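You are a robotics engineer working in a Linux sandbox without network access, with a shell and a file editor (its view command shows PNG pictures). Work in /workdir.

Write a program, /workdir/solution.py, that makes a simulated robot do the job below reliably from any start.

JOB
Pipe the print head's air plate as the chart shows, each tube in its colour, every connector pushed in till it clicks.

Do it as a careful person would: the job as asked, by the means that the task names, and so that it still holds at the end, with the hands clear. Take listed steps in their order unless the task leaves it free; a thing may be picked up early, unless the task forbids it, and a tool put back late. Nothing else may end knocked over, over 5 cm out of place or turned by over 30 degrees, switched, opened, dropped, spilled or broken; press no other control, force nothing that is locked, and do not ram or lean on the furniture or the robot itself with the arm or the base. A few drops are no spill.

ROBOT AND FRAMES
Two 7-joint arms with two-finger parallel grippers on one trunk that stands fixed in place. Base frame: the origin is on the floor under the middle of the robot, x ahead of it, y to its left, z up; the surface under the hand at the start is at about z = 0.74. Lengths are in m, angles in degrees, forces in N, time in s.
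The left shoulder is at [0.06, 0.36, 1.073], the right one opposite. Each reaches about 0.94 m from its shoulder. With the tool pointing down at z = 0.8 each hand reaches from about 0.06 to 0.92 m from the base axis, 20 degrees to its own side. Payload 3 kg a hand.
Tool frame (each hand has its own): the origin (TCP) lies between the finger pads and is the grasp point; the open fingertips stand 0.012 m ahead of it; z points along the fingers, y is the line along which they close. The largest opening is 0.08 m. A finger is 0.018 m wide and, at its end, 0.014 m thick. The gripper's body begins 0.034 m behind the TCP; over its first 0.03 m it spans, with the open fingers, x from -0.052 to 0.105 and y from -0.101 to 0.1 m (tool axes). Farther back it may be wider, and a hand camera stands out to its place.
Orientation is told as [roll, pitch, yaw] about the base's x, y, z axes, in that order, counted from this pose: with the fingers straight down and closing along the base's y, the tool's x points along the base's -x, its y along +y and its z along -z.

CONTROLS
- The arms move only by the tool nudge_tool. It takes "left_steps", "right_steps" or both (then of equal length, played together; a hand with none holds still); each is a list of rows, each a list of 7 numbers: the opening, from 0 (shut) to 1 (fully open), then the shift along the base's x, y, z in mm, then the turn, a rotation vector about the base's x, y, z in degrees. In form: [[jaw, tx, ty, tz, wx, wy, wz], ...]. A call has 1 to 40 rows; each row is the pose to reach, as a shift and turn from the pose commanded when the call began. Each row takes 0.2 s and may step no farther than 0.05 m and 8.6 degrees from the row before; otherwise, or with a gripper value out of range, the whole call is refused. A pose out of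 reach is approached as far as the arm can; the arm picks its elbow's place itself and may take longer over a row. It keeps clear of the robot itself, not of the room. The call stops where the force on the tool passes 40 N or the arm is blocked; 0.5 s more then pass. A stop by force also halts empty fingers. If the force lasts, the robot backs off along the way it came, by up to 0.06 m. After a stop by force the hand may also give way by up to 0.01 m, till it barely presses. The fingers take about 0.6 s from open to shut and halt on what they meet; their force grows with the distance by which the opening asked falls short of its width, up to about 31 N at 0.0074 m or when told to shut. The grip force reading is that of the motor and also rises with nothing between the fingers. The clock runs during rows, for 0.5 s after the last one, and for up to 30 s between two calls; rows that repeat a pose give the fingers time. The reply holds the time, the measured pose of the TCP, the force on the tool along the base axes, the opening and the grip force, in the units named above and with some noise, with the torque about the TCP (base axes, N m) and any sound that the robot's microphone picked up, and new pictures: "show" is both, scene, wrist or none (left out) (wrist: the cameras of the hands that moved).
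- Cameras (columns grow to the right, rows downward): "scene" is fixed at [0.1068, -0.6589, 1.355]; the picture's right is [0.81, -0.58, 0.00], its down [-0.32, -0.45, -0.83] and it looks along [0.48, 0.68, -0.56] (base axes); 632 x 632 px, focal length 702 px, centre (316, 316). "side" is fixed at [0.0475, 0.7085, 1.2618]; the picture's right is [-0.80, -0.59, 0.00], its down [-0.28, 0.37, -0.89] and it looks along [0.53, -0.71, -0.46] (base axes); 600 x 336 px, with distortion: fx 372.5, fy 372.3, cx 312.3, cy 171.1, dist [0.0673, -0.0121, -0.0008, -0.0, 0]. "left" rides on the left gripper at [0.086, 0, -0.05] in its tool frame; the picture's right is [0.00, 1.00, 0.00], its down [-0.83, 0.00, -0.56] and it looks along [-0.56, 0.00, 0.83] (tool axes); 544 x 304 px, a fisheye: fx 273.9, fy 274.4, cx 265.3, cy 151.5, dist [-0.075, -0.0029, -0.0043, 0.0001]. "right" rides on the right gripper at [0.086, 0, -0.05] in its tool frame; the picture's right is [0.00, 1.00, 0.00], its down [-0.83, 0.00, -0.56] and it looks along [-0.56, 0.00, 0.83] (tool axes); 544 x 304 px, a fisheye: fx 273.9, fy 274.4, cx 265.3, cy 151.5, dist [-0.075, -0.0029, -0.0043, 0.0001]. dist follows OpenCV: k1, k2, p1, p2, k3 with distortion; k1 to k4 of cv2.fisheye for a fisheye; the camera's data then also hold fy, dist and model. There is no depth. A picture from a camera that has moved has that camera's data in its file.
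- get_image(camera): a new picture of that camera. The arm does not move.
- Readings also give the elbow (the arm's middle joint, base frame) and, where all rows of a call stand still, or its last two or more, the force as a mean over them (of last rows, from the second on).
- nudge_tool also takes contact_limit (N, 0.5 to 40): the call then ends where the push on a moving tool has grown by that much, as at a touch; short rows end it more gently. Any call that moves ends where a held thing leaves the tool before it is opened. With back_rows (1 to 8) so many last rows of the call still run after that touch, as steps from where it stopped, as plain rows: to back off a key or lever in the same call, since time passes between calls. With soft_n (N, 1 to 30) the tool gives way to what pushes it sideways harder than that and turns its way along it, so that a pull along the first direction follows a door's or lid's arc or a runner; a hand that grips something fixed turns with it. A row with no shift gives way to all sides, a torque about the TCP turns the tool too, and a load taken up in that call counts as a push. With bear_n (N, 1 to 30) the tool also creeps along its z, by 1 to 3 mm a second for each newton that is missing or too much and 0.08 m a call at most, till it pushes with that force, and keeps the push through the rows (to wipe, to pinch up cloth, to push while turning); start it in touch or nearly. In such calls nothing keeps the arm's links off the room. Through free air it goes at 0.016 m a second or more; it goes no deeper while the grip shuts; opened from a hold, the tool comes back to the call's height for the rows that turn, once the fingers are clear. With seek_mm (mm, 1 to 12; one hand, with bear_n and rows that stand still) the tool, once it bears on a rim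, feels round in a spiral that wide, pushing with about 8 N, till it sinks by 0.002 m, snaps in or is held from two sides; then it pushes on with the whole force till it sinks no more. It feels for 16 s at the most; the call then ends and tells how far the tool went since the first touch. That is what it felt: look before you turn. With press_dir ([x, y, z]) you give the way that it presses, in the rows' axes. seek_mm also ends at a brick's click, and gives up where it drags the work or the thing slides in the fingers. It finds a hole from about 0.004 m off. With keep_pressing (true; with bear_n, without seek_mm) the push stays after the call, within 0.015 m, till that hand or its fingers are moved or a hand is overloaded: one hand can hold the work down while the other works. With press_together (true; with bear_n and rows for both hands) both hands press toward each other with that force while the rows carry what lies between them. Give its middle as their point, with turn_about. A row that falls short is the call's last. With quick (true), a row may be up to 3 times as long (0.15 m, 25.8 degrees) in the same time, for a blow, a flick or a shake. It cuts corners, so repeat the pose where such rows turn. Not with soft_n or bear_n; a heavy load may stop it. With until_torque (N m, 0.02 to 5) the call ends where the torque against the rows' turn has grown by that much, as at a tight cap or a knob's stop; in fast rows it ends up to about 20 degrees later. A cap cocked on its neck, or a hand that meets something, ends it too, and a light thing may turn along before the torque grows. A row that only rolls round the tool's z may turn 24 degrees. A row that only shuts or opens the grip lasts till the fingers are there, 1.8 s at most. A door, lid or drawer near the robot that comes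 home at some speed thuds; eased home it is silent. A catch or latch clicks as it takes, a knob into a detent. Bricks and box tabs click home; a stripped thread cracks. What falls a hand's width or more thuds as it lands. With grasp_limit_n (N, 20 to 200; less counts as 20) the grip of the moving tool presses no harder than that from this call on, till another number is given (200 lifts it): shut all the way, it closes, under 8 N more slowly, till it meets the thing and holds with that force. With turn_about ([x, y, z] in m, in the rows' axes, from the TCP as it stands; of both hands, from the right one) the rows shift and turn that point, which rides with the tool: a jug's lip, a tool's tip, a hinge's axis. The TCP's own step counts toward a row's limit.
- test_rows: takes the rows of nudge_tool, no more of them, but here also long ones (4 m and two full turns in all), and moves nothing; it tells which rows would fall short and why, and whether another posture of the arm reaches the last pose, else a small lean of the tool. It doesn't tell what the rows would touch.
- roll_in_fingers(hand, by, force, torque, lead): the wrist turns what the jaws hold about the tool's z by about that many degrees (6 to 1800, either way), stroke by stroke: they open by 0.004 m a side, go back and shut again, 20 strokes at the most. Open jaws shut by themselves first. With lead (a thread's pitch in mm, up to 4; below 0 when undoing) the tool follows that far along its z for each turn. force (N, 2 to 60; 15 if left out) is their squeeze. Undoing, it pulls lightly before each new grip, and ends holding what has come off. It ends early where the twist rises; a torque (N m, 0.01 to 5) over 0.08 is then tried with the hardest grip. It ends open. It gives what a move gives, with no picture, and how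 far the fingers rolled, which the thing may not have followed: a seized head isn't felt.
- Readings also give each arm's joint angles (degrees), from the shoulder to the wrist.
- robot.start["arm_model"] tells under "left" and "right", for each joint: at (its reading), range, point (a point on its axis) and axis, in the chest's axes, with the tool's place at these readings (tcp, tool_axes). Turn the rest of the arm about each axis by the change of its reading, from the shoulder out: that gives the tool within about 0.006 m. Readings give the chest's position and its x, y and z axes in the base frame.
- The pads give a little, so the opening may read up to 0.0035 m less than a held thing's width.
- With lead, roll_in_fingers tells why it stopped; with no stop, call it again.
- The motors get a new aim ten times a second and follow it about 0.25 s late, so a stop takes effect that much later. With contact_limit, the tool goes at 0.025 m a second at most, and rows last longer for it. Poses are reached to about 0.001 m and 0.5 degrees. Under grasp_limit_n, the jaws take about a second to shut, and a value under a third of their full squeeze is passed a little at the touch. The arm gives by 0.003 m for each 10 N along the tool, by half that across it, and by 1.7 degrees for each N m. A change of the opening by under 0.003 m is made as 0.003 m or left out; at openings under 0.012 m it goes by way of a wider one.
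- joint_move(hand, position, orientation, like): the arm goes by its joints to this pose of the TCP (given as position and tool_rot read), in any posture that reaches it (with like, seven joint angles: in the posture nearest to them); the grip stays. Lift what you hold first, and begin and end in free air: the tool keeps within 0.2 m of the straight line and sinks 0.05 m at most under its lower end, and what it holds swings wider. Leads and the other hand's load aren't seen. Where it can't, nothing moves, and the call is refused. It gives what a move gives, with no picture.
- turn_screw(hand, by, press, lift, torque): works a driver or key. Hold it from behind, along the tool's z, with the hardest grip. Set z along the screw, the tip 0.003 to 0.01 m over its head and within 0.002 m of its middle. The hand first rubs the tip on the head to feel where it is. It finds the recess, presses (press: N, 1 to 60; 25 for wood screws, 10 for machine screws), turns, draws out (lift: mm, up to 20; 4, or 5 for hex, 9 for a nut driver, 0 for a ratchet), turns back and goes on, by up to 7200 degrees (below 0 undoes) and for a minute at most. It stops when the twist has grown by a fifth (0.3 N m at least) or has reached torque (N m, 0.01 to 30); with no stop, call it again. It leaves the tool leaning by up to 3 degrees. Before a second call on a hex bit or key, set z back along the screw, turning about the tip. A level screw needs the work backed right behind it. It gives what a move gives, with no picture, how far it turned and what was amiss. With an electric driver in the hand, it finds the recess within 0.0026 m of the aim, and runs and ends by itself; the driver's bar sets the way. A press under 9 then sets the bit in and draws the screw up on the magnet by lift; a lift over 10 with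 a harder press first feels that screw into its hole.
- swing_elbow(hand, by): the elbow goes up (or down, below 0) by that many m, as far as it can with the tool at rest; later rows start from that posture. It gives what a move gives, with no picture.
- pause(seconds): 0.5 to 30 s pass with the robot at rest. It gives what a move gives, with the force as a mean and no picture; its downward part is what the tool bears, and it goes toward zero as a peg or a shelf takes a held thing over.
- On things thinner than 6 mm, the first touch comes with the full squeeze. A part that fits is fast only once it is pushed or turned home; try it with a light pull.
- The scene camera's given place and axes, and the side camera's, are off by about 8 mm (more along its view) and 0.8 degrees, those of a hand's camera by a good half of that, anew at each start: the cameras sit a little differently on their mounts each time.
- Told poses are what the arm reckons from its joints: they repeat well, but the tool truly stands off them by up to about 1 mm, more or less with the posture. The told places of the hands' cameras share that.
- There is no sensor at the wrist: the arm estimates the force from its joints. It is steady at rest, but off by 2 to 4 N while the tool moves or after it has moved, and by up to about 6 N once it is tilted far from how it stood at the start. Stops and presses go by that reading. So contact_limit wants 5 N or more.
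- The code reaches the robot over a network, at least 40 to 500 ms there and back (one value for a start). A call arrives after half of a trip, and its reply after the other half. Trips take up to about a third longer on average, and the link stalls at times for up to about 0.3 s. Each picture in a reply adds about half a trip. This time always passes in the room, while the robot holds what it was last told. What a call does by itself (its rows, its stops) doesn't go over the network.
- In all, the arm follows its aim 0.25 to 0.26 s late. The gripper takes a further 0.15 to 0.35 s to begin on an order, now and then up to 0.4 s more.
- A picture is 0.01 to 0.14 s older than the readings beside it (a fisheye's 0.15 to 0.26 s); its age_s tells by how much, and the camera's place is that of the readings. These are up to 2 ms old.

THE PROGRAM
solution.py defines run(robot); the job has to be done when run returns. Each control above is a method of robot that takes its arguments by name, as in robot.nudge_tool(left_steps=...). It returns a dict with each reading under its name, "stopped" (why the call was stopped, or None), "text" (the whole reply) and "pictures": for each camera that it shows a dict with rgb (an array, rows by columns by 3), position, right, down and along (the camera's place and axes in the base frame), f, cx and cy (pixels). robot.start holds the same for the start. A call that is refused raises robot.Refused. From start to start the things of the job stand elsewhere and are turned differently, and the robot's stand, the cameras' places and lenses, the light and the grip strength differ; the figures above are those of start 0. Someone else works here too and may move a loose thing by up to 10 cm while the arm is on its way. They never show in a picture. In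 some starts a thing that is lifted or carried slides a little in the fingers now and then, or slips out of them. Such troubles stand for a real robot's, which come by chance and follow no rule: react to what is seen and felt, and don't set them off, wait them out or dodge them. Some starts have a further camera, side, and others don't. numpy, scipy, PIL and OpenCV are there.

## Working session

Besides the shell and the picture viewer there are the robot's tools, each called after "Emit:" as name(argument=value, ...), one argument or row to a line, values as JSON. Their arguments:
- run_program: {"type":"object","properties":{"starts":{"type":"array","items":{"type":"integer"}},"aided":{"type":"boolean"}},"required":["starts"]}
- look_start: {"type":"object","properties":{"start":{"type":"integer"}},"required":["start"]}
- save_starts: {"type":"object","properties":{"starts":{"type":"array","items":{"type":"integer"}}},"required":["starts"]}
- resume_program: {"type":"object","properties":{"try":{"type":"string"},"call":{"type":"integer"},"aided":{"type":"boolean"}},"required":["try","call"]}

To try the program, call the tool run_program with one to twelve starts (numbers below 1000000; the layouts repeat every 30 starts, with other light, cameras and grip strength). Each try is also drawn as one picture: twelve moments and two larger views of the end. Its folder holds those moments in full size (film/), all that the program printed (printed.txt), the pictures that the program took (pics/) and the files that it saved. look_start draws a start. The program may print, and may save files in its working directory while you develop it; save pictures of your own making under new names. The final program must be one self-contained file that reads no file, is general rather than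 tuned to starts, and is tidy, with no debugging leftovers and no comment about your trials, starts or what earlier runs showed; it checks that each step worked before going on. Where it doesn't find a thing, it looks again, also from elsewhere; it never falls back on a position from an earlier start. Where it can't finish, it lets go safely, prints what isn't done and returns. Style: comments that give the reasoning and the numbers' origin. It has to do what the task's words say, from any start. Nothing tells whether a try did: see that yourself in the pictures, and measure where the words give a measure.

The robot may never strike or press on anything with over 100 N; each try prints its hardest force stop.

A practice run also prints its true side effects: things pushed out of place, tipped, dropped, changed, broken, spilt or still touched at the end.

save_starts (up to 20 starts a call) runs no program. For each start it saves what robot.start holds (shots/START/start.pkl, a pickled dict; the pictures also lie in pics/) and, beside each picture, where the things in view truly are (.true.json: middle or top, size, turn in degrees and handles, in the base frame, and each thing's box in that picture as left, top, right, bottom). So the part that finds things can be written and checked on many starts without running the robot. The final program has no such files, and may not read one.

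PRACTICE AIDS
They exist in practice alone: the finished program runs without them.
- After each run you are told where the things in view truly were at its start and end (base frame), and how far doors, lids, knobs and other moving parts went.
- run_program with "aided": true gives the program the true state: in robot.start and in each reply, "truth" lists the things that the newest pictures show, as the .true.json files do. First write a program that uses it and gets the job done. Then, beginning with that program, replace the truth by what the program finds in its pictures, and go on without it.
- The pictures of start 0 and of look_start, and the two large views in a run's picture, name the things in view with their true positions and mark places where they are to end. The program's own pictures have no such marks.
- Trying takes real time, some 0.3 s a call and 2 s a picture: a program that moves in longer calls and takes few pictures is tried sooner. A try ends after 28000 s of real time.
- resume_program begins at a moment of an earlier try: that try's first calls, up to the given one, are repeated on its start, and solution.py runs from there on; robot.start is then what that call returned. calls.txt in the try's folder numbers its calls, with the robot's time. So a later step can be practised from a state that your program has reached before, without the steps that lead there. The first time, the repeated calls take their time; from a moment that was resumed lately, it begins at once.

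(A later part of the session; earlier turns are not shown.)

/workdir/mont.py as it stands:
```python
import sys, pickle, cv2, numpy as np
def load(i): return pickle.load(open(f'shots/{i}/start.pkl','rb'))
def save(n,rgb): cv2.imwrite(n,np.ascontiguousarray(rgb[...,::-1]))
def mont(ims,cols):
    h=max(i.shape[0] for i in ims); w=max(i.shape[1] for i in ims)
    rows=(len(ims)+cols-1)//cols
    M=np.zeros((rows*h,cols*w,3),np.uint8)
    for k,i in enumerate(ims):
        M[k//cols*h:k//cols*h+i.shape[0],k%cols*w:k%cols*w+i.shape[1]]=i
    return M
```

```bash
cd /workdir; python3 -c "
from mont import *
save('v/b.png',mont([load(i)['pictures']['scene']['rgb'] for i in range(7,13)],3))
save('v/c.png',mont([load(i)['pictures']['scene']['rgb'] for i in range(13,19)],3))
for i in range(20):
    s=load(i); print(i,list(s['pictures']), s['left_position'], s['right_position'], s['left_tool_rot'], s['right_tool_rot'],s['chest position'],s['pictures']['scene']['position'], s['pictures']['left']['f'],s['pictures']['left']['rgb'].shape)
"
```

```text
0 ['scene', 'right', 'left', 'side'] [0.5599, 0.4122, 1.0769] [0.665, -0.1706, 1.1069] [0.0, 0.0, 0.0] [0.0, 0.0, -0.1] [-0.0001, 0.0, 1.073] [ 0.1068 -0.6589  1.355 ] 273.9 (304, 544, 3)
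1 ['scene', 'right', 'left', 'side'] [0.6168, 0.2448, 1.0351] [0.5036, -0.2498, 1.0424] [0.0, 0.0, -0.1] [0.0, 0.0, 0.0] [0.0001, -0.0001, 1.0732] [ 0.8672 -0.4868  1.6946] 273.9 (304, 544, 3)
2 ['scene', 'right', 'left', 'side'] [0.5871, 0.2608, 1.0838] [0.581, -0.2849, 1.0988] [0.0, 0.0, 0.0] [0.0, -0.1, 0.0] [-0.0, 0.0, 1.0729] [ 1.0336 -0.3334  1.6091] 273.9 (304, 544, 3)
3 ['scene', 'right', 'left', 'side'] [0.414, 0.307, 1.0592] [0.6448, -0.1477, 1.0202] [0.0, 0.0, -0.1] [0.0, 0.0, 0.0] [0.0, 0.0001, 1.0731] [ 0.1253 -0.6308  1.3785] 273.9 (304, 544, 3)
4 ['scene', 'right', 'left', 'side'] [0.5405, 0.1854, 1.0127] [0.5477, -0.3192, 1.0212] [0.0, 0.0, 0.1] [-0.1, 0.2, -0.1] [0.0, 0.0001, 1.073] [ 1.0026 -1.0058  1.7256] 273.9 (304, 544, 3)
5 ['scene', 'right', 'left', 'side'] [0.5948, 0.2395, 1.0518] [0.5645, -0.227, 1.0079] [0.0, 0.0, 0.0] [0.0, 0.0, -0.1] [0.0001, 0.0, 1.0729] [ 1.3278 -0.4713  1.8148] 273.9 (304, 544, 3)
6 ['scene', 'right', 'left', 'side'] [0.5724, 0.2781, 1.0834] [0.634, -0.2045, 1.0251] [-0.1, 0.0, 0.0] [0.0, 0.0, 0.0] [-0.0001, 0.0, 1.0729] [ 0.1489 -0.7646  1.4531] 273.9 (304, 544, 3)
7 ['scene', 'right', 'left', 'side'] [0.537, 0.145, 1.066] [0.5211, -0.2803, 1.0675] [0.0, 0.0, 0.0] [0.0, 0.0, -0.1] [0.0001, 0.0, 1.0729] [ 0.1055 -0.785   1.4407] 273.9 (304, 544, 3)
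8 ['scene', 'right', 'left', 'side'] [0.5842, 0.2262, 1.0401] [0.5451, -0.2323, 1.0246] [0.0, 0.0, 0.0] [0.1, 0.0, -0.2] [-0.0, -0.0, 1.073] [ 0.1832 -0.9093  1.3872] 273.9 (304, 544, 3)
9 ['scene', 'right', 'left', 'side'] [0.4953, 0.22, 1.0879] [0.5755, -0.2776, 1.1049] [0.0, 0.0, 0.0] [0.0, 0.0, 0.0] [0.0001, -0.0, 1.073] [ 0.2251 -0.8477  1.4474] 273.9 (304, 544, 3)
10 ['scene', 'right', 'left', 'side'] [0.5144, 0.3068, 1.0876] [0.4808, -0.0664, 1.0407] [0.0, 0.0, -0.1] [0.0, 0.0, 0.0] [0.0, -0.0001, 1.0731] [0.0511 0.6578 1.4898] 273.9 (304, 544, 3)
11 ['scene', 'right', 'left', 'side'] [0.4854, 0.3573, 1.0715] [0.6383, -0.1352, 1.0188] [0.0, 0.0, -0.2] [0.0, 0.0, 0.0] [-0.0, 0.0002, 1.0732] [6.0000e-04 6.5340e-01 1.4438e+00] 273.9 (304, 544, 3)
12 ['scene', 'right', 'left', 'side'] [0.6384, 0.1688, 1.0136] [0.5441, -0.3169, 1.064] [0.0, 0.0, 0.0] [0.0, 0.0, 0.0] [0.0001, -0.0, 1.0731] [ 1.0376 -0.572   1.5367] 273.9 (304, 544, 3)
13 ['scene', 'right', 'left', 'side'] [0.6618, 0.2209, 1.0152] [0.5597, -0.2354, 1.0913] [0.0, 0.0, 0.0] [0.0, 0.0, 0.0] [0.0001, -0.0001, 1.0732] [ 1.1561 -0.3096  1.9281] 273.9 (304, 544, 3)
14 ['scene', 'right', 'left', 'side'] [0.5995, 0.2813, 1.057] [0.5448, -0.1702, 1.0523] [0.0, 0.0, 0.0] [0.0, 0.0, 0.0] [-0.0001, 0.0, 1.073] [ 0.1986 -0.8088  1.3822] 273.9 (304, 544, 3)
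15 ['scene', 'right', 'left', 'side'] [0.5735, 0.272, 1.0067] [0.5249, -0.1522, 1.0829] [0.0, 0.0, 0.0] [0.0, 0.0, 0.0] [0.0, 0.0001, 1.073] [ 0.2414 -0.9946  1.7964] 273.9 (304, 544, 3)
16 ['scene', 'right', 'left', 'side'] [0.5266, 0.165, 1.064] [0.4661, -0.2224, 1.1025] [0.0, 0.0, 0.0] [0.0, 0.0, -0.1] [-0.0, 0.0001, 1.073] [ 0.0853 -0.6328  1.5393] 273.9 (304, 544, 3)
17 ['scene', 'right', 'left', 'side'] [0.5984, 0.1666, 1.0281] [0.5693, -0.2452, 1.0185] [0.0, 0.0, -0.1] [0.0, 0.0, 0.0] [-0.0002, 0.0001, 1.0728] [ 6.0000e-04 -6.7630e-01  1.5616e+00] 273.9 (304, 544, 3)
18 ['scene', 'right', 'left', 'side'] [0.6158, 0.1517, 1.0356] [0.4996, -0.2464, 1.0174] [0.0, 0.0, 0.0] [0.2, 0.0, 0.1] [-0.0002, 0.0, 1.0729] [ 0.1665 -0.8057  1.4257] 273.9 (304, 544, 3)
19 ['scene', 'right', 'left', 'side'] [0.5074, 0.1683, 1.1073] [0.5549, -0.3715, 1.0352] [0.0, 0.1, -0.2] [0.0, 0.0, 0.0] [0.0, 0.0001, 1.073] [0.1496 0.5474 1.4838] 273.9 (304, 544, 3)
```

View /workdir/v/b.png

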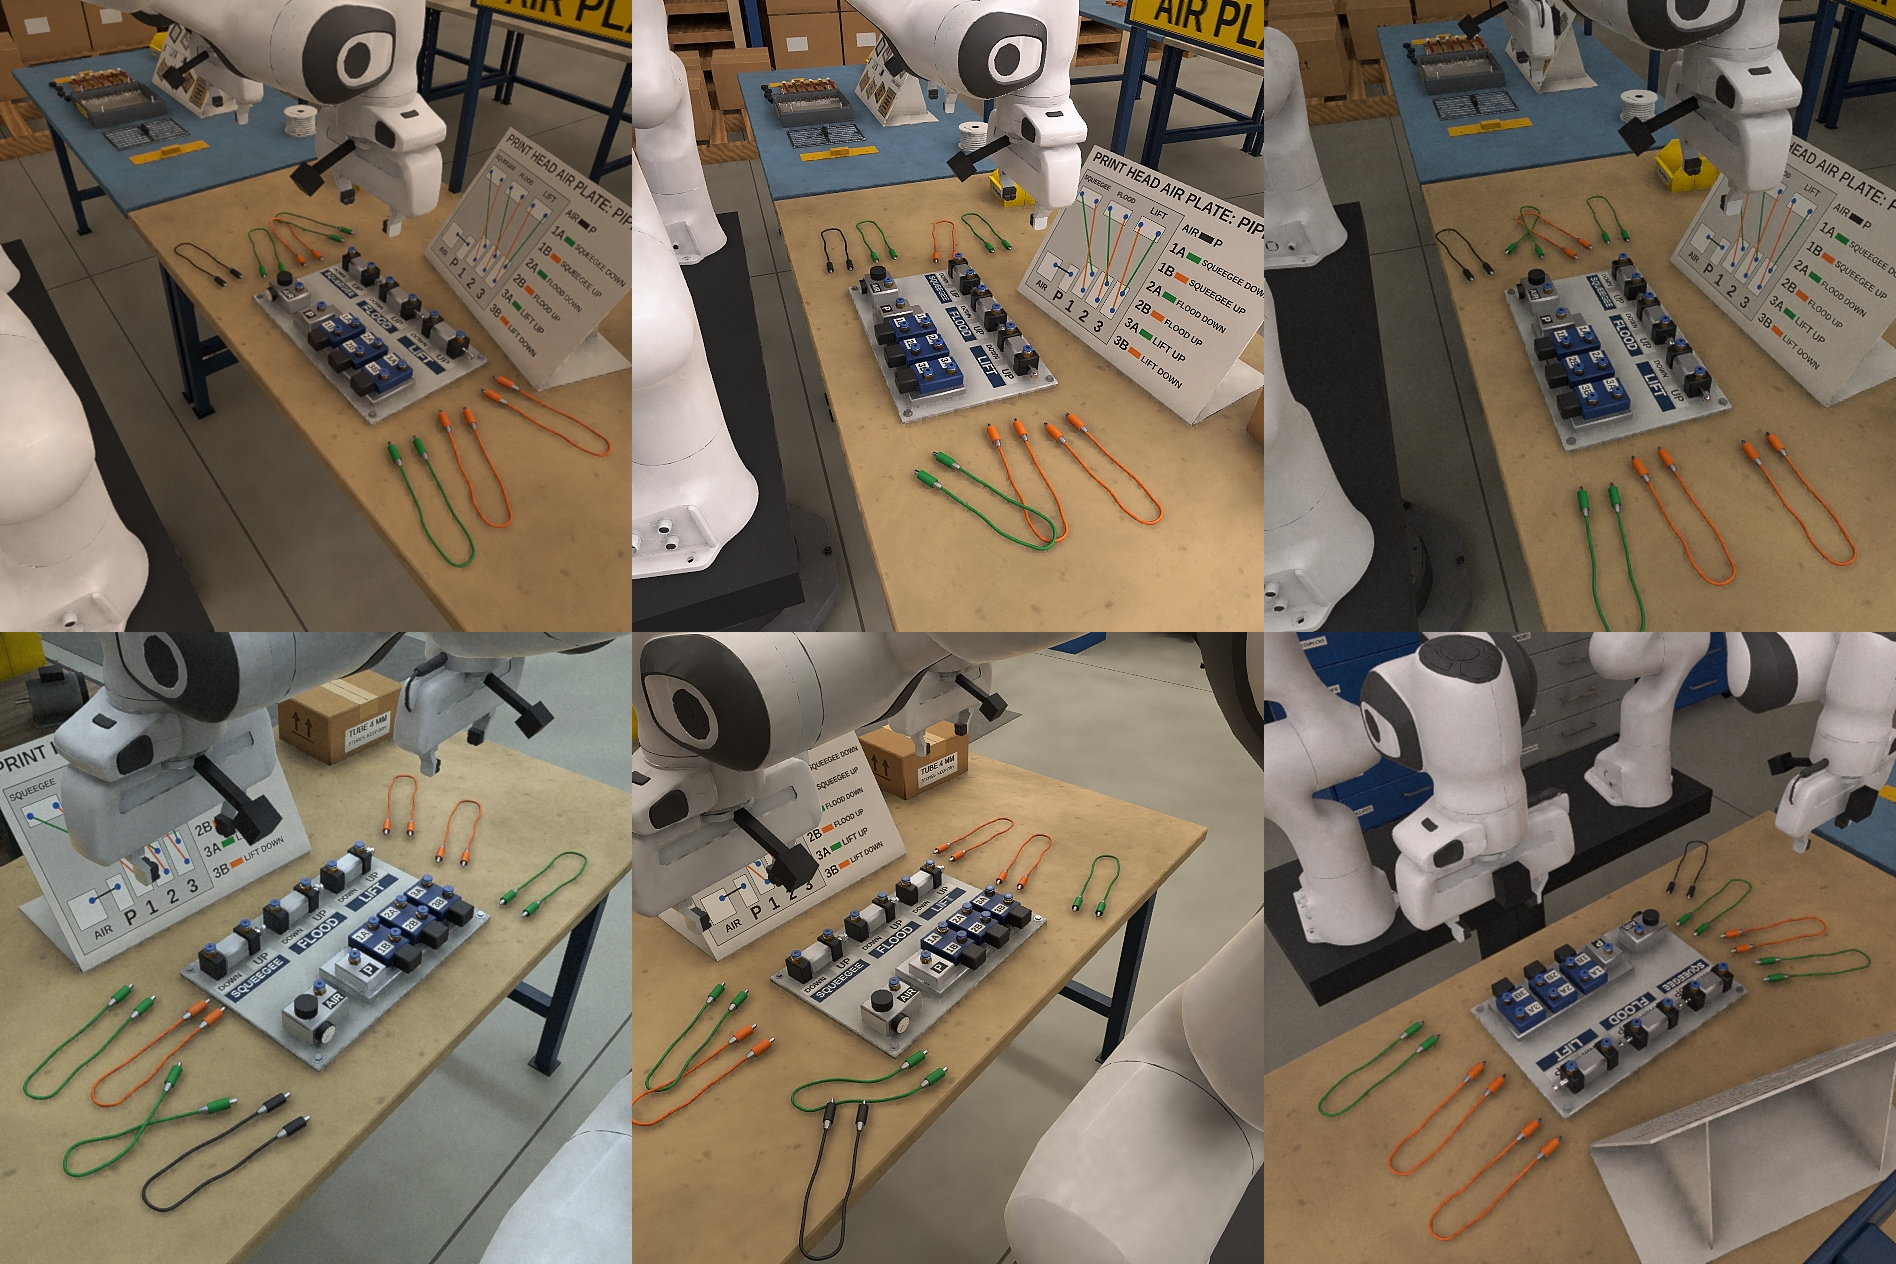

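```bash
cd /workdir; python3 -c "
from mont import *
save('v/b.png',mont([load(i)['pictures']['scene']['rgb'] for i in range(19,25)],3))
save('v/d.png',mont([load(i)['pictures']['scene']['rgb'] for i in range(25,30)],3))
import json
for i in range(30):
    names={}
    for c in ['scene','left','right','side']:
        try: j=json.load(open(f'shots/{i}/pics/000_{c}.true.json'))
        except: continue
        for t in j['things']: names[(t['name'],tuple(t['centre']))]=t
    print(i,len(names),[ (n[0].split()[0][0],n[1][0],n[1][1]) for n in names if 'conn' in n[0]], set(n[0] for n in names if 'tube' not in n[0]))
"
```

```text
0 16 [('b', 0.394, 0.256), ('b', 0.433, 0.265), ('g', 0.756, 0.254), ('g', 0.781, 0.276), ('o', 0.658, 0.264), ('o', 0.683, 0.261), ('g', 0.387, -0.183), ('g', 0.423, -0.2), ('o', 0.526, -0.222), ('o', 0.564, -0.234)] set()
1 16 [('b', 0.34, 0.158), ('b', 0.379, 0.152), ('g', 0.695, 0.126), ('g', 0.73, 0.145), ('o', 0.549, 0.173), ('o', 0.586, 0.157), ('g', 0.344, -0.378), ('g', 0.383, -0.368), ('o', 0.488, -0.377), ('o', 0.528, -0.381)] set()
2 16 [('b', 0.331, 0.174), ('b', 0.37, 0.166), ('g', 0.624, 0.243), ('g', 0.663, 0.234), ('o', 0.526, 0.168), ('o', 0.566, 0.165), ('g', 0.407, -0.354), ('g', 0.447, -0.355), ('o', 0.488, -0.35), ('o', 0.526, -0.336)] set()
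3 16 [('b', 0.436, 0.296), ('b', 0.476, 0.291), ('g', 0.711, 0.275), ('g', 0.75, 0.265), ('o', 0.63, 0.317), ('o', 0.669, 0.316), ('g', 0.52, -0.243), ('g', 0.561, -0.25), ('o', 0.6, -0.234), ('o', 0.642, -0.232)] set()
4 16 [('b', 0.381, 0.162), ('b', 0.419, 0.171), ('g', 0.742, 0.158), ('g', 0.774, 0.134), ('o', 0.583, 0.165), ('o', 0.622, 0.154), ('g', 0.378, -0.337), ('g', 0.418, -0.337), ('o', 0.523, -0.42), ('o', 0.558, -0.402)] set()
5 16 [('b', 0.464, 0.257), ('b', 0.501, 0.27), ('g', 0.716, 0.213), ('g', 0.755, 0.218), ('o', 0.635, 0.256), ('o', 0.667, 0.24), ('g', 0.498, -0.275), ('g', 0.537, -0.286), ('o', 0.586, -0.322), ('o', 0.626, -0.323)] set()
6 16 [('b', 0.323, 0.218), ('b', 0.357, 0.2), ('g', 0.626, 0.178), ('g', 0.666, 0.178), ('o', 0.499, 0.221), ('o', 0.536, 0.208), ('g', 0.313, -0.366), ('g', 0.356, -0.35), ('o', 0.426, -0.347), ('o', 0.458, -0.362)] set()
7 16 [('b', 0.461, 0.097), ('b', 0.5, 0.104), ('g', 0.749, 0.103), ('g', 0.787, 0.117), ('o', 0.636, 0.072), ('o', 0.676, 0.069), ('g', 0.485, -0.422), ('g', 0.523, -0.434), ('o', 0.587, -0.417), ('o', 0.623, -0.434)] set()
8 16 [('b', 0.322, 0.156), ('b', 0.362, 0.152), ('g', 0.662, 0.127), ('g', 0.702, 0.126), ('o', 0.54, 0.126), ('o', 0.578, 0.113), ('g', 0.342, -0.42), ('g', 0.376, -0.398), ('o', 0.455, -0.377), ('o', 0.495, -0.38)] set()
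9 16 [('b', 0.339, 0.138), ('b', 0.378, 0.146), ('g', 0.625, 0.175), ('g', 0.664, 0.17), ('o', 0.54, 0.145), ('o', 0.577, 0.168), ('g', 0.388, -0.393), ('g', 0.428, -0.4), ('o', 0.475, -0.369), ('o', 0.515, -0.366)] set()
10 16 [('b', 0.408, 0.297), ('b', 0.447, 0.289), ('g', 0.68, 0.293), ('g', 0.719, 0.299), ('o', 0.598, 0.246), ('o', 0.625, 0.25), ('g', 0.405, -0.211), ('g', 0.445, -0.213), ('o', 0.548, -0.253), ('o', 0.585, -0.236)] set()
11 16 [('b', 0.41, 0.314), ('b', 0.443, 0.336), ('g', 0.693, 0.278), ('g', 0.732, 0.289), ('o', 0.595, 0.318), ('o', 0.635, 0.317), ('g', 0.385, -0.238), ('g', 0.423, -0.227), ('o', 0.532, -0.224), ('o', 0.571, -0.214)] set()
12 16 [('b', 0.369, 0.157), ('b', 0.403, 0.178), ('g', 0.619, 0.146), ('g', 0.654, 0.127), ('o', 0.534, 0.15), ('o', 0.571, 0.136), ('g', 0.37, -0.402), ('g', 0.409, -0.396), ('o', 0.499, -0.366), ('o', 0.538, -0.356)] set()
13 16 [('b', 0.317, 0.216), ('b', 0.357, 0.22), ('g', 0.612, 0.172), ('g', 0.651, 0.181), ('o', 0.511, 0.219), ('o', 0.55, 0.218), ('g', 0.298, -0.341), ('g', 0.331, -0.318), ('o', 0.423, -0.375), ('o', 0.462, -0.365)] set()
14 16 [('b', 0.427, 0.172), ('b', 0.464, 0.186), ('g', 0.66, 0.228), ('g', 0.7, 0.233), ('o', 0.578, 0.197), ('o', 0.618, 0.202), ('g', 0.43, -0.357), ('g', 0.469, -0.364), ('o', 0.528, -0.31), ('o', 0.568, -0.309)] set()
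15 16 [('b', 0.275, 0.088), ('b', 0.315, 0.084), ('g', 0.572, 0.215), ('g', 0.609, 0.2), ('o', 0.476, 0.205), ('o', 0.516, 0.207), ('g', 0.366, -0.318), ('g', 0.405, -0.326), ('o', 0.438, -0.34), ('o', 0.478, -0.34)] set()
16 16 [('b', 0.425, 0.169), ('b', 0.462, 0.182), ('g', 0.672, 0.146), ('g', 0.706, 0.125), ('o', 0.58, 0.12), ('o', 0.62, 0.12), ('g', 0.398, -0.355), ('g', 0.438, -0.352), ('o', 0.538, -0.391), ('o', 0.575, -0.407)] set()
17 16 [('b', 0.309, 0.133), ('b', 0.349, 0.135), ('g', 0.569, 0.139), ('g', 0.607, 0.15), ('o', 0.483, 0.117), ('o', 0.523, 0.119), ('g', 0.351, -0.374), ('g', 0.391, -0.376), ('o', 0.444, -0.408), ('o', 0.484, -0.402)] set()
18 16 [('b', 0.408, 0.154), ('b', 0.446, 0.167), ('g', 0.699, 0.129), ('g', 0.734, 0.11), ('o', 0.582, 0.171), ('o', 0.622, 0.169), ('g', 0.407, -0.391), ('g', 0.444, -0.407), ('o', 0.54, -0.384), ('o', 0.575, -0.402)] set()
19 16 [('b', 0.354, 0.088), ('b', 0.394, 0.089), ('g', 0.62, 0.127), ('g', 0.66, 0.125), ('o', 0.526, 0.113), ('o', 0.566, 0.117), ('g', 0.406, -0.454), ('g', 0.443, -0.447), ('o', 0.495, -0.456), ('o', 0.539, -0.471)] set()
20 16 [('b', 0.44, 0.295), ('b', 0.478, 0.284), ('g', 0.782, 0.207), ('g', 0.818, 0.19), ('o', 0.644, 0.324), ('o', 0.682, 0.336), ('g', 0.519, -0.275), ('g', 0.558, -0.279), ('o', 0.594, -0.221), ('o', 0.636, -0.236)] set()
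21 16 [('b', 0.375, 0.164), ('b', 0.413, 0.177), ('g', 0.666, 0.197), ('g', 0.706, 0.196), ('o', 0.533, 0.235), ('o', 0.572, 0.226), ('g', 0.399, -0.342), ('g', 0.437, -0.356), ('o', 0.502, -0.338), ('o', 0.542, -0.336)] set()
22 16 [('b', 0.388, 0.11), ('b', 0.428, 0.111), ('g', 0.79, 0.008), ('g', 0.827, 0.024), ('o', 0.598, 0.093), ('o', 0.631, 0.114), ('g', 0.434, -0.412), ('g', 0.473, -0.422), ('o', 0.528, -0.459), ('o', 0.553, -0.455)] set()
23 16 [('b', 0.571, 0.303), ('b', 0.611, 0.299), ('g', 0.748, 0.219), ('g', 0.78, 0.196), ('o', 0.639, 0.215), ('o', 0.679, 0.211), ('g', 0.489, -0.279), ('g', 0.528, -0.288), ('o', 0.607, -0.308), ('o', 0.647, -0.308)] set()
24 16 [('b', 0.458, 0.266), ('b', 0.498, 0.263), ('g', 0.712, 0.241), ('g', 0.75, 0.239), ('o', 0.63, 0.237), ('o', 0.67, 0.241), ('g', 0.513, -0.312), ('g', 0.546, -0.289), ('o', 0.593, -0.312), ('o', 0.638, -0.3)] set()
25 16 [('b', 0.317, 0.26), ('b', 0.359, 0.275), ('g', 0.626, 0.234), ('g', 0.659, 0.212), ('o', 0.486, 0.248), ('o', 0.525, 0.252), ('g', 0.315, -0.268), ('g', 0.354, -0.28), ('o', 0.442, -0.263), ('o', 0.482, -0.269)] set()
26 16 [('b', 0.391, 0.203), ('b', 0.43, 0.211), ('g', 0.692, 0.199), ('g', 0.732, 0.207), ('o', 0.583, 0.204), ('o', 0.622, 0.213), ('g', 0.462, -0.306), ('g', 0.497, -0.326), ('o', 0.551, -0.364), ('o', 0.59, -0.354)] set()
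27 16 [('b', 0.36, 0.077), ('b', 0.395, 0.097), ('g', 0.633, 0.114), ('g', 0.672, 0.111), ('o', 0.536, 0.123), ('o', 0.575, 0.132), ('g', 0.381, -0.437), ('g', 0.415, -0.415), ('o', 0.475, -0.42), ('o', 0.513, -0.407)] set()
28 16 [('b', 0.332, 0.216), ('b', 0.372, 0.211), ('g', 0.655, 0.21), ('g', 0.695, 0.202), ('o', 0.53, 0.177), ('o', 0.57, 0.172), ('g', 0.357, -0.342), ('g', 0.394, -0.357), ('o', 0.458, -0.31), ('o', 0.498, -0.317)] set()
29 16 [('b', 0.421, 0.09), ('b', 0.465, 0.093), ('g', 0.694, 0.109), ('g', 0.734, 0.112), ('o', 0.582, 0.064), ('o', 0.622, 0.068), ('g', 0.445, -0.47), ('g', 0.485, -0.467), ('o', 0.535, -0.424), ('o', 0.574, -0.432)] set()
```

View /workdir/v/c.png

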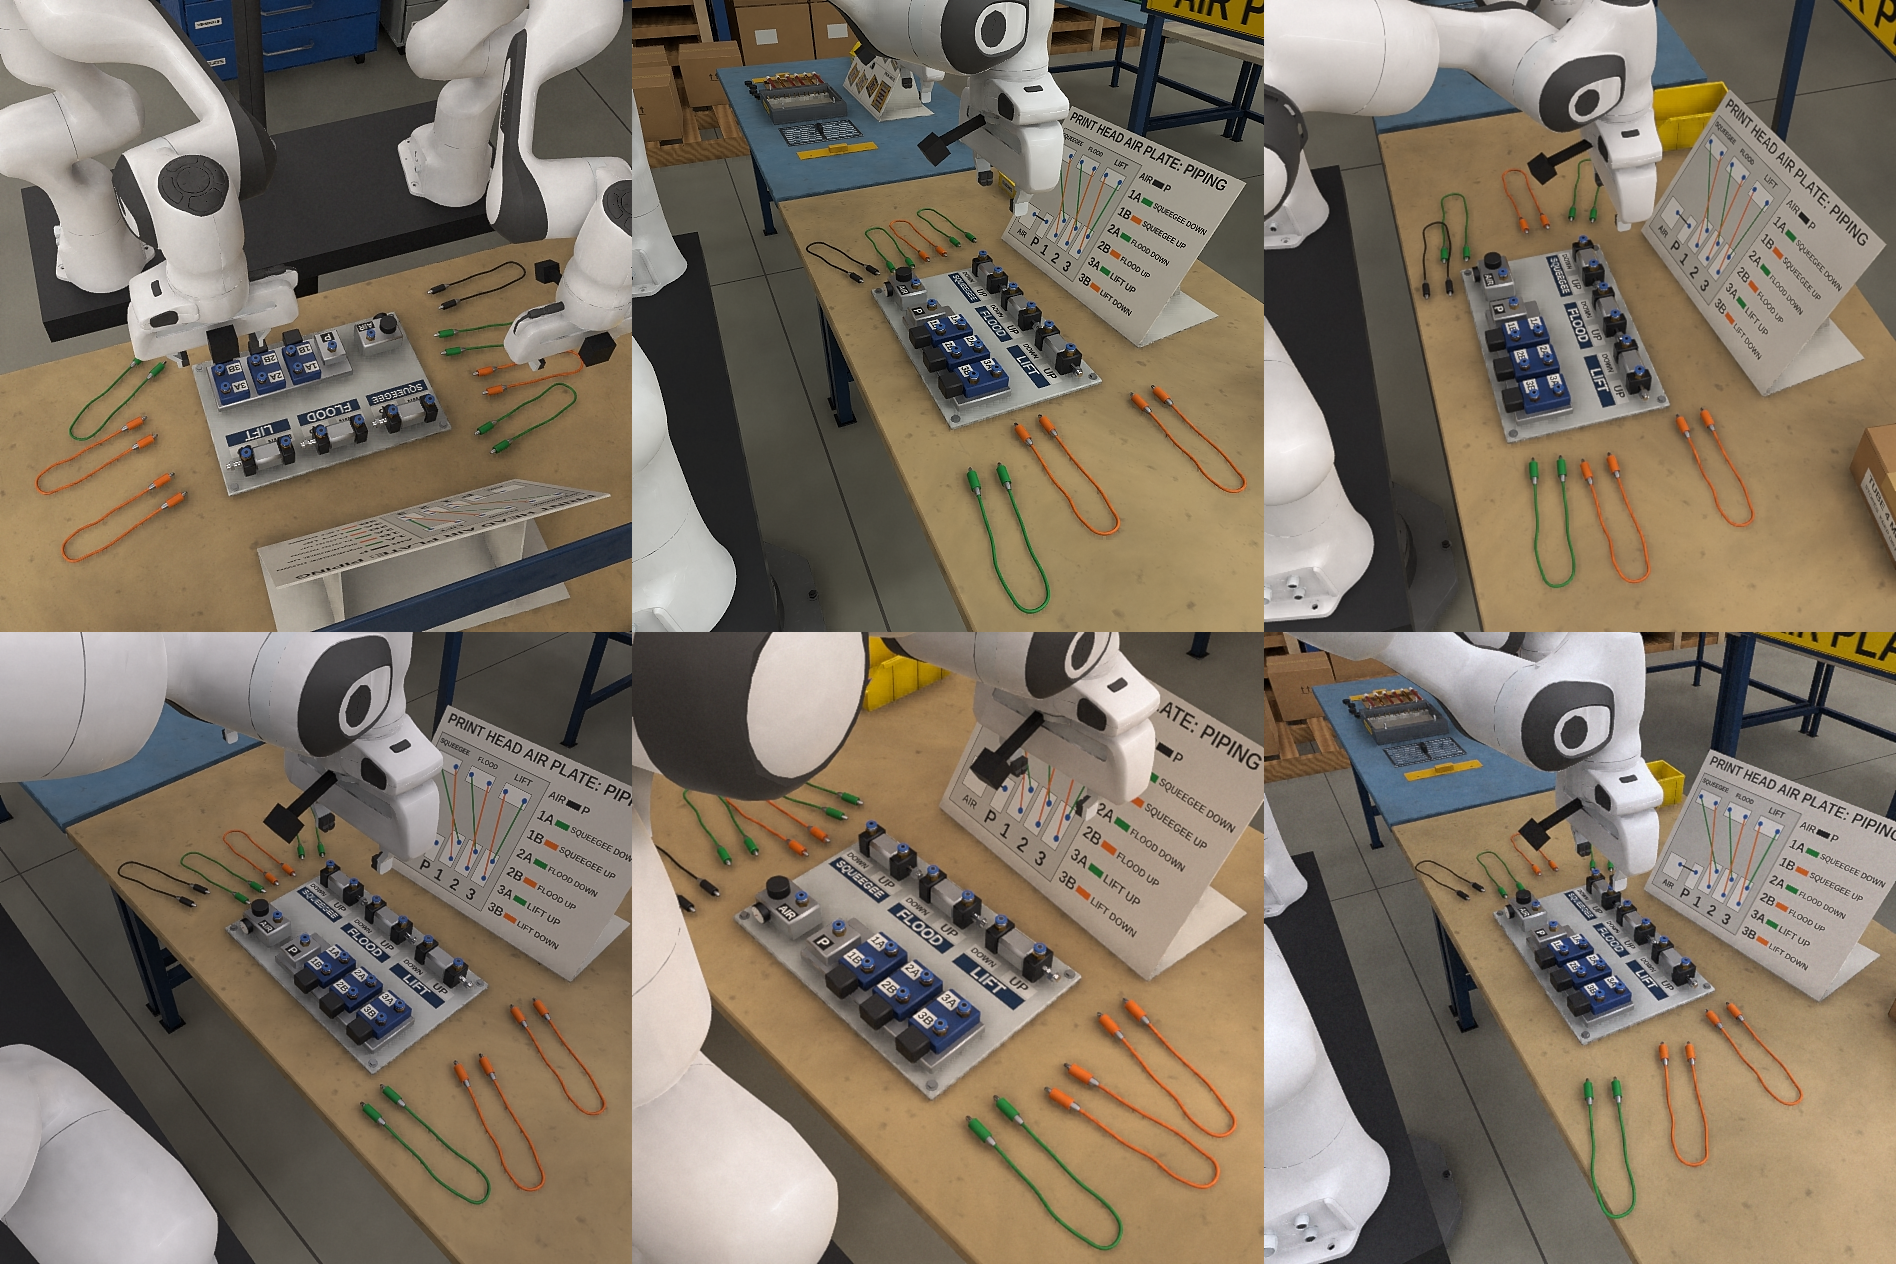

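View /workdir/v/b.png

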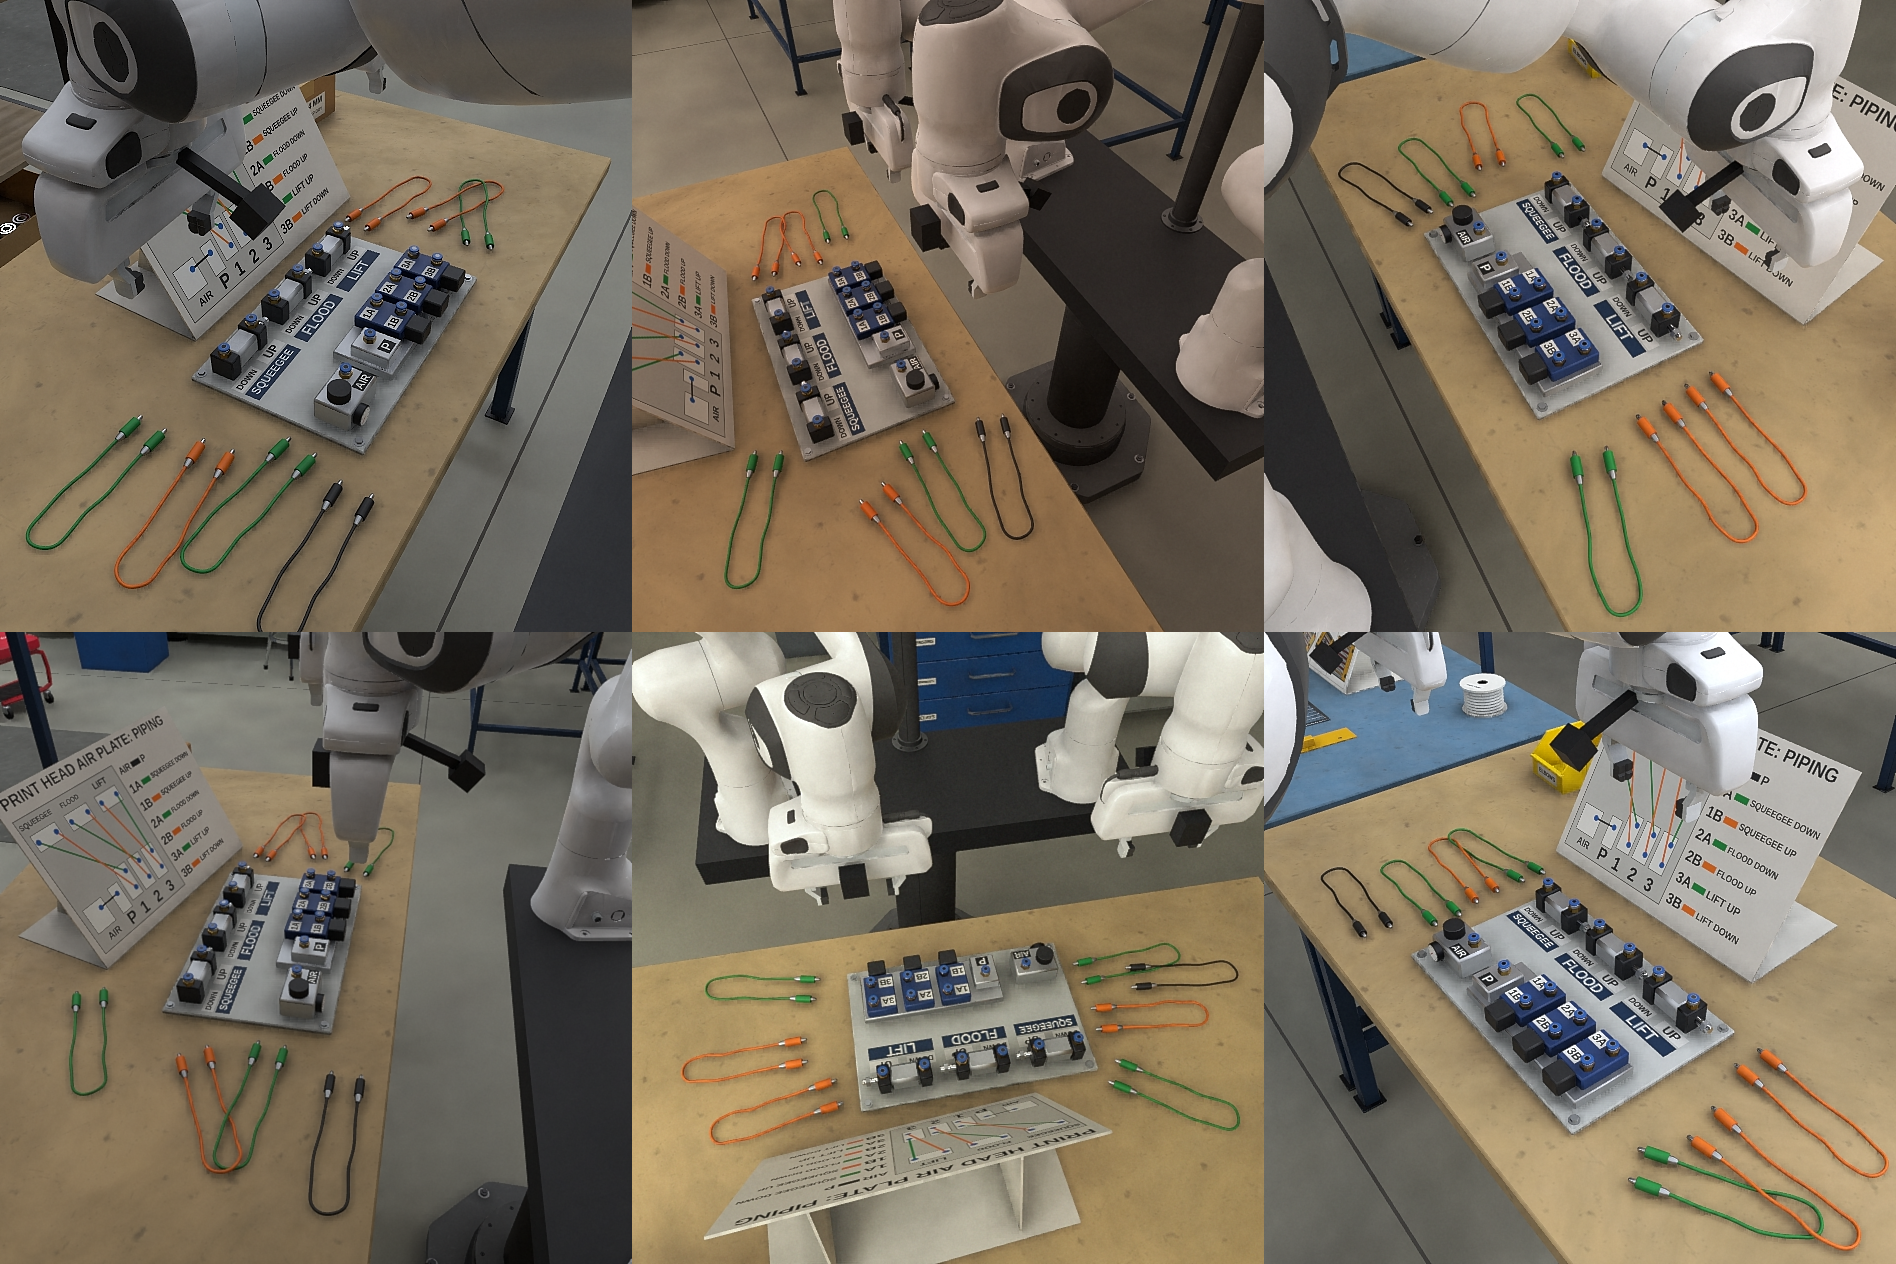

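View /workdir/v/d.png

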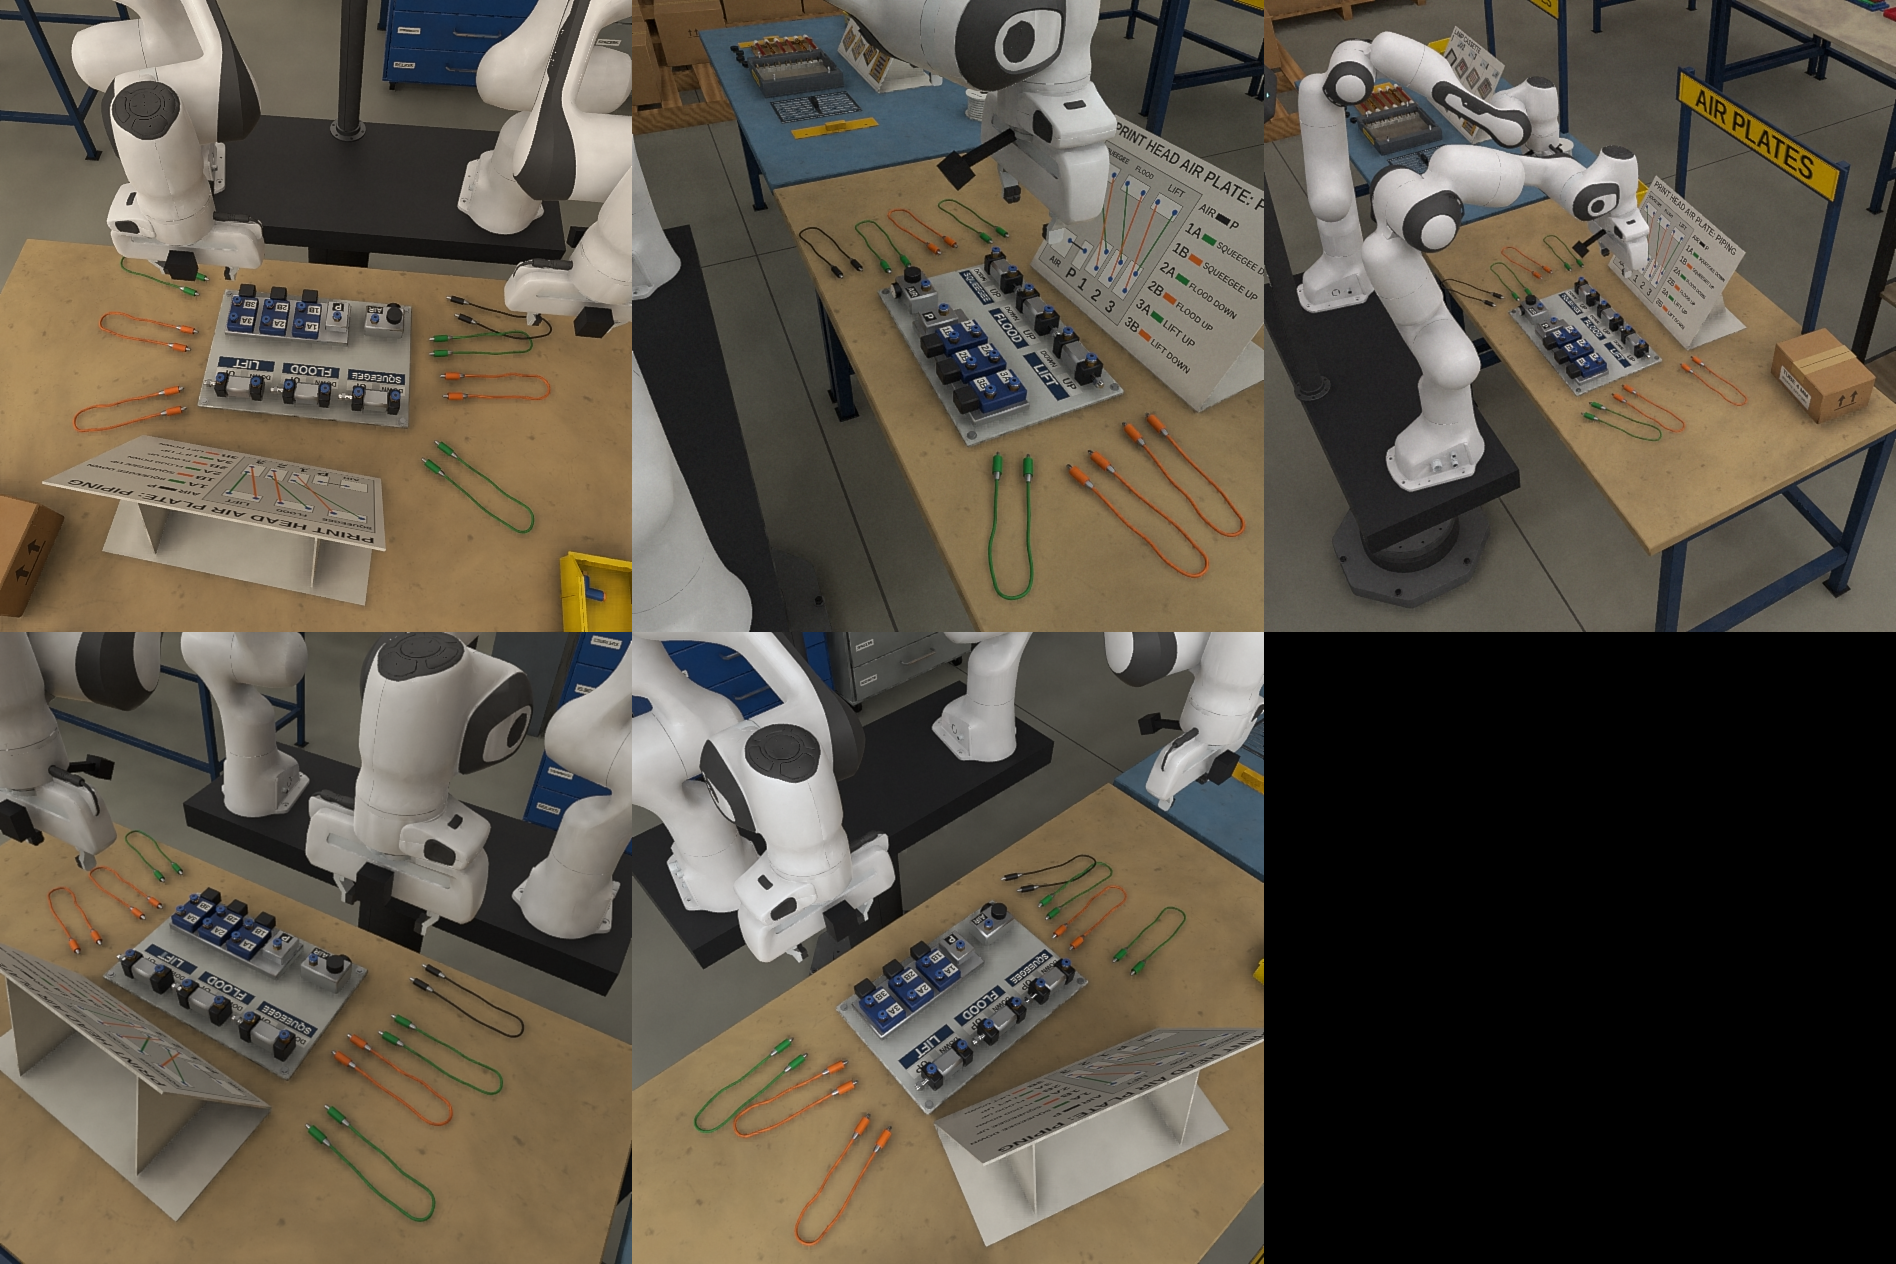

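```bash
cd /workdir; cat > lib0.py <<'E'
import time, pickle, os
import numpy as np, cv2
from scipy.spatial.transform import Rotation as Rot
R0=np.diag([-1.,1.,-1.])
def rpy(r,p,y): return Rot.from_euler('xyz',[r,p,y],degrees=True).as_matrix()@R0
def rv(v): return Rot.from_rotvec(np.array(v,float),degrees=True).as_matrix()
def unit(v): v=np.asarray(v,float); return v/np.linalg.norm(v)
def pose(r,h): return np.array(r[h+'_position']), rpy(*r[h+'_tool_rot'])
def project(cam,P):
    P=np.asarray(P,float); d=P-cam['position']
    x,y,z=d@cam['right'],d@cam['down'],d@cam['along']
    fy=cam.get('fy',cam['f'])
    if cam.get('model')=='fisheye':
        r=np.hypot(x,y)+1e-12; t=np.arctan2(r,z); k=cam['dist']
        s=t*(1+k[0]*t**2+k[1]*t**4+k[2]*t**6+k[3]*t**8)/r
        return np.stack([cam['cx']+cam['f']*x*s,cam['cy']+fy*y*s],-1)
    x,y=x/z,y/z
    if cam.get('model')=='radial':
        k=cam['dist']; r2=x*x+y*y; s=1+k[0]*r2+k[1]*r2**2+k[4]*r2**3
        x,y=x*s+2*k[2]*x*y+k[3]*(r2+2*x*x),y*s+k[2]*(r2+2*y*y)+2*k[3]*x*y
    return np.stack([cam['cx']+cam['f']*x,cam['cy']+fy*y],-1)
def rays(cam,uv):
    uv=np.asarray(uv,float); x=(uv[...,0]-cam['cx'])/cam['f']; y=(uv[...,1]-cam['cy'])/cam.get('fy',cam['f'])
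    if cam.get('model')=='fisheye':
        k=cam['dist']; r=np.hypot(x,y)+1e-12; t=r.copy()
        for _ in range(12): t=r/(1+k[0]*t**2+k[1]*t**4+k[2]*t**6+k[3]*t**8)
        v=np.stack([x/r*np.sin(t),y/r*np.sin(t),np.cos(t)],-1)
    else:
        v=np.stack([x,y,np.ones_like(x)],-1); v/=np.linalg.norm(v,axis=-1,keepdims=True)
    return v@np.array([cam['right'],cam['down'],cam['along']])
def hit(cam,uv,z):
    d=rays(cam,uv); return cam['position']+d*((z-cam['position'][2])/d[...,2])[...,None]
class Arm:
    def __init__(s,robot,h):
        s.robot,s.h=robot,h; s.r=robot.start; s.p,s.R=pose(robot.start,h); s.jaw=min(1,robot.start[h+'_opening']/0.08)
        if robot.start[h+'_grasp_force']>5: s.jaw=0
    def rows(s,wps,step=0.04,turn=8):
        out=[]; p,R=s.p,s.R
        for q,Q,j in wps:
            w=Rot.from_matrix(Q@R.T).as_rotvec(degrees=True)
            n=max(1,int(np.ceil(max(np.linalg.norm(q-p)/step,np.linalg.norm(w)/turn))))
            for i in range(1,n+1): out.append((p+(q-p)*i/n,rv(w*i/n)@R,j))
            p,R=q,Q
        return out
    def go(s,p=None,R=None,jaw=None,hold=0,step=0.04,turn=8,**kw):
        p=s.p if p is None else np.array(p,float); R=s.R if R is None else R; jaw=s.jaw if jaw is None else jaw
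        rows=s.rows([(p,R,jaw)],step,turn); rows+=[rows[-1]]*hold
        show=kw.pop('show',None)
        while rows:
            part,rows=rows[:40],rows[40:]
            st=[[float(j)]+((q-s.p)*1000).tolist()+Rot.from_matrix(Q@s.R.T).as_rotvec(degrees=True).tolist() for q,Q,j in part]
            k=dict(kw)
            if show and not rows: k['show']=show
            r=s.robot.nudge_tool(**{s.h+'_steps':st},**k); s.r=r; s.jaw=jaw
            if r['stopped'] or 'bear_n' in kw:
                print('STOP',r['stopped']); s.p,s.R=pose(r,s.h); return r
            s.p,s.R=part[-1][0],part[-1][1]
        e=np.linalg.norm(pose(r,s.h)[0]-s.p)
        if e>0.004: print('OFF',e,r['text'][:400])
        return r
    def info(s,t=''):
        r=s.r;h=s.h
        print(t,h,r['clock'],r[h+'_position'],r[h+'_tool_rot'],'F',r[h+'_ft_force'],'T',r[h+'_ft_torque'],'op',r[h+'_opening'],r[h+'_grasp_force'],[l for l in r['text'].split('\n') if not l.startswith(('left_','right_','chest','clock'))])
def keep(name,r):
    pickle.dump(r,open(name+'.pkl','wb'))
CAM=np.array([0.086,0,-0.05]); ALONG=unit([-0.5638,0,0.826])
def lookpose(target,dist,R):
    return np.array(target)-R@(ALONG*dist+CAM)
E
python3 -c "
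from lib0 import *
from mont import *
c=load(0)['pictures']['scene']
for n,uv in dict(c1=(585,905),c2=(965,715),c3=(250,540)).items(): print(n,hit(c,np.array(uv)/2.5+[60,100],0.748))
for n,uv in dict(AIR=(388,497),P=(452,552),A1=(552,597),B1=(495,620),A2=(615,655),B2=(557,680),A3=(686,715),B3=(625,742),SD=(563,402),SU=(618,442),FD=(673,481),FU=(737,528),LD=(800,577),LU=(875,632)).items(): print(n,hit(c,np.array(uv)/2.5+[60,100],0.792))
print(hit(c,np.array([(660,460),(1225,738)])/2.5+[60,100],0.74))
"
cat > exp.py <<'E'
def run(robot):
    print(os.getcwd(),os.listdir('.'),os.path.exists('/workdir/lib0.py'))
    t=time.time()
    A=Arm(robot,'right'); C=np.array([0.53,0.03,0.79])
    k=0
    for tg,d,(r,p,y) in [(C,0.30,(0,34,0)),(C,0.22,(0,15,0)),(C+[-.03,-.08,0],0.16,(0,0,0)),(C+[-.03,.08,0],0.16,(0,0,0)),(C+[.06,.08,0],0.16,(0,10,0)),(C+[.06,-.08,0],0.16,(0,10,0)),(C,0.22,(0,20,60)),(C,0.22,(0,20,-60)),(C,0.2,(0,-20,0)),((.545,-.23,.746),0.14,(0,0,80)),((.545,-.23,.746),0.14,(0,0,-10))]:
        R=rpy(r,p,y); q=lookpose(tg,d,R); print(q)
        keep(f'v{k}',A.go(q,R,hold=1,show='wrist')); A.info(); k+=1; print(time.time()-t)
    print(A.r['text'])
E
cat lib0.py exp.py > solution.py
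```

```text
c1 [ 0.43317586 -0.15865463  0.748     ]
c2 [ 0.67987811 -0.16157382  0.748     ]
c3 [0.43880056 0.22129007 0.748     ]
AIR [0.50205929 0.15201187 0.792     ]
P [0.50326591 0.07883021 0.792     ]
A1 [0.52549961 0.00853915 0.792     ]
B1 [0.48873412 0.0086196  0.792     ]
A2 [ 0.52369397 -0.05461709  0.792     ]
B2 [ 0.48725257 -0.05451965  0.792     ]
A3 [ 0.52437016 -0.11593448  0.792     ]
B3 [ 0.48743269 -0.11509992  0.792     ]
SD [0.65161766 0.18784057 0.792     ]
SU [0.65134681 0.12472809 0.792     ]
FD [0.6517812  0.06707346 0.792     ]
FU [0.65118346 0.00351882 0.792     ]
LD [ 0.64891522 -0.05626487  0.792     ]
LU [ 0.64844429 -0.11918549  0.792     ]
[[ 0.71101074  0.16092428  0.74      ]
 [ 0.78773418 -0.25084461  0.74      ]]
```

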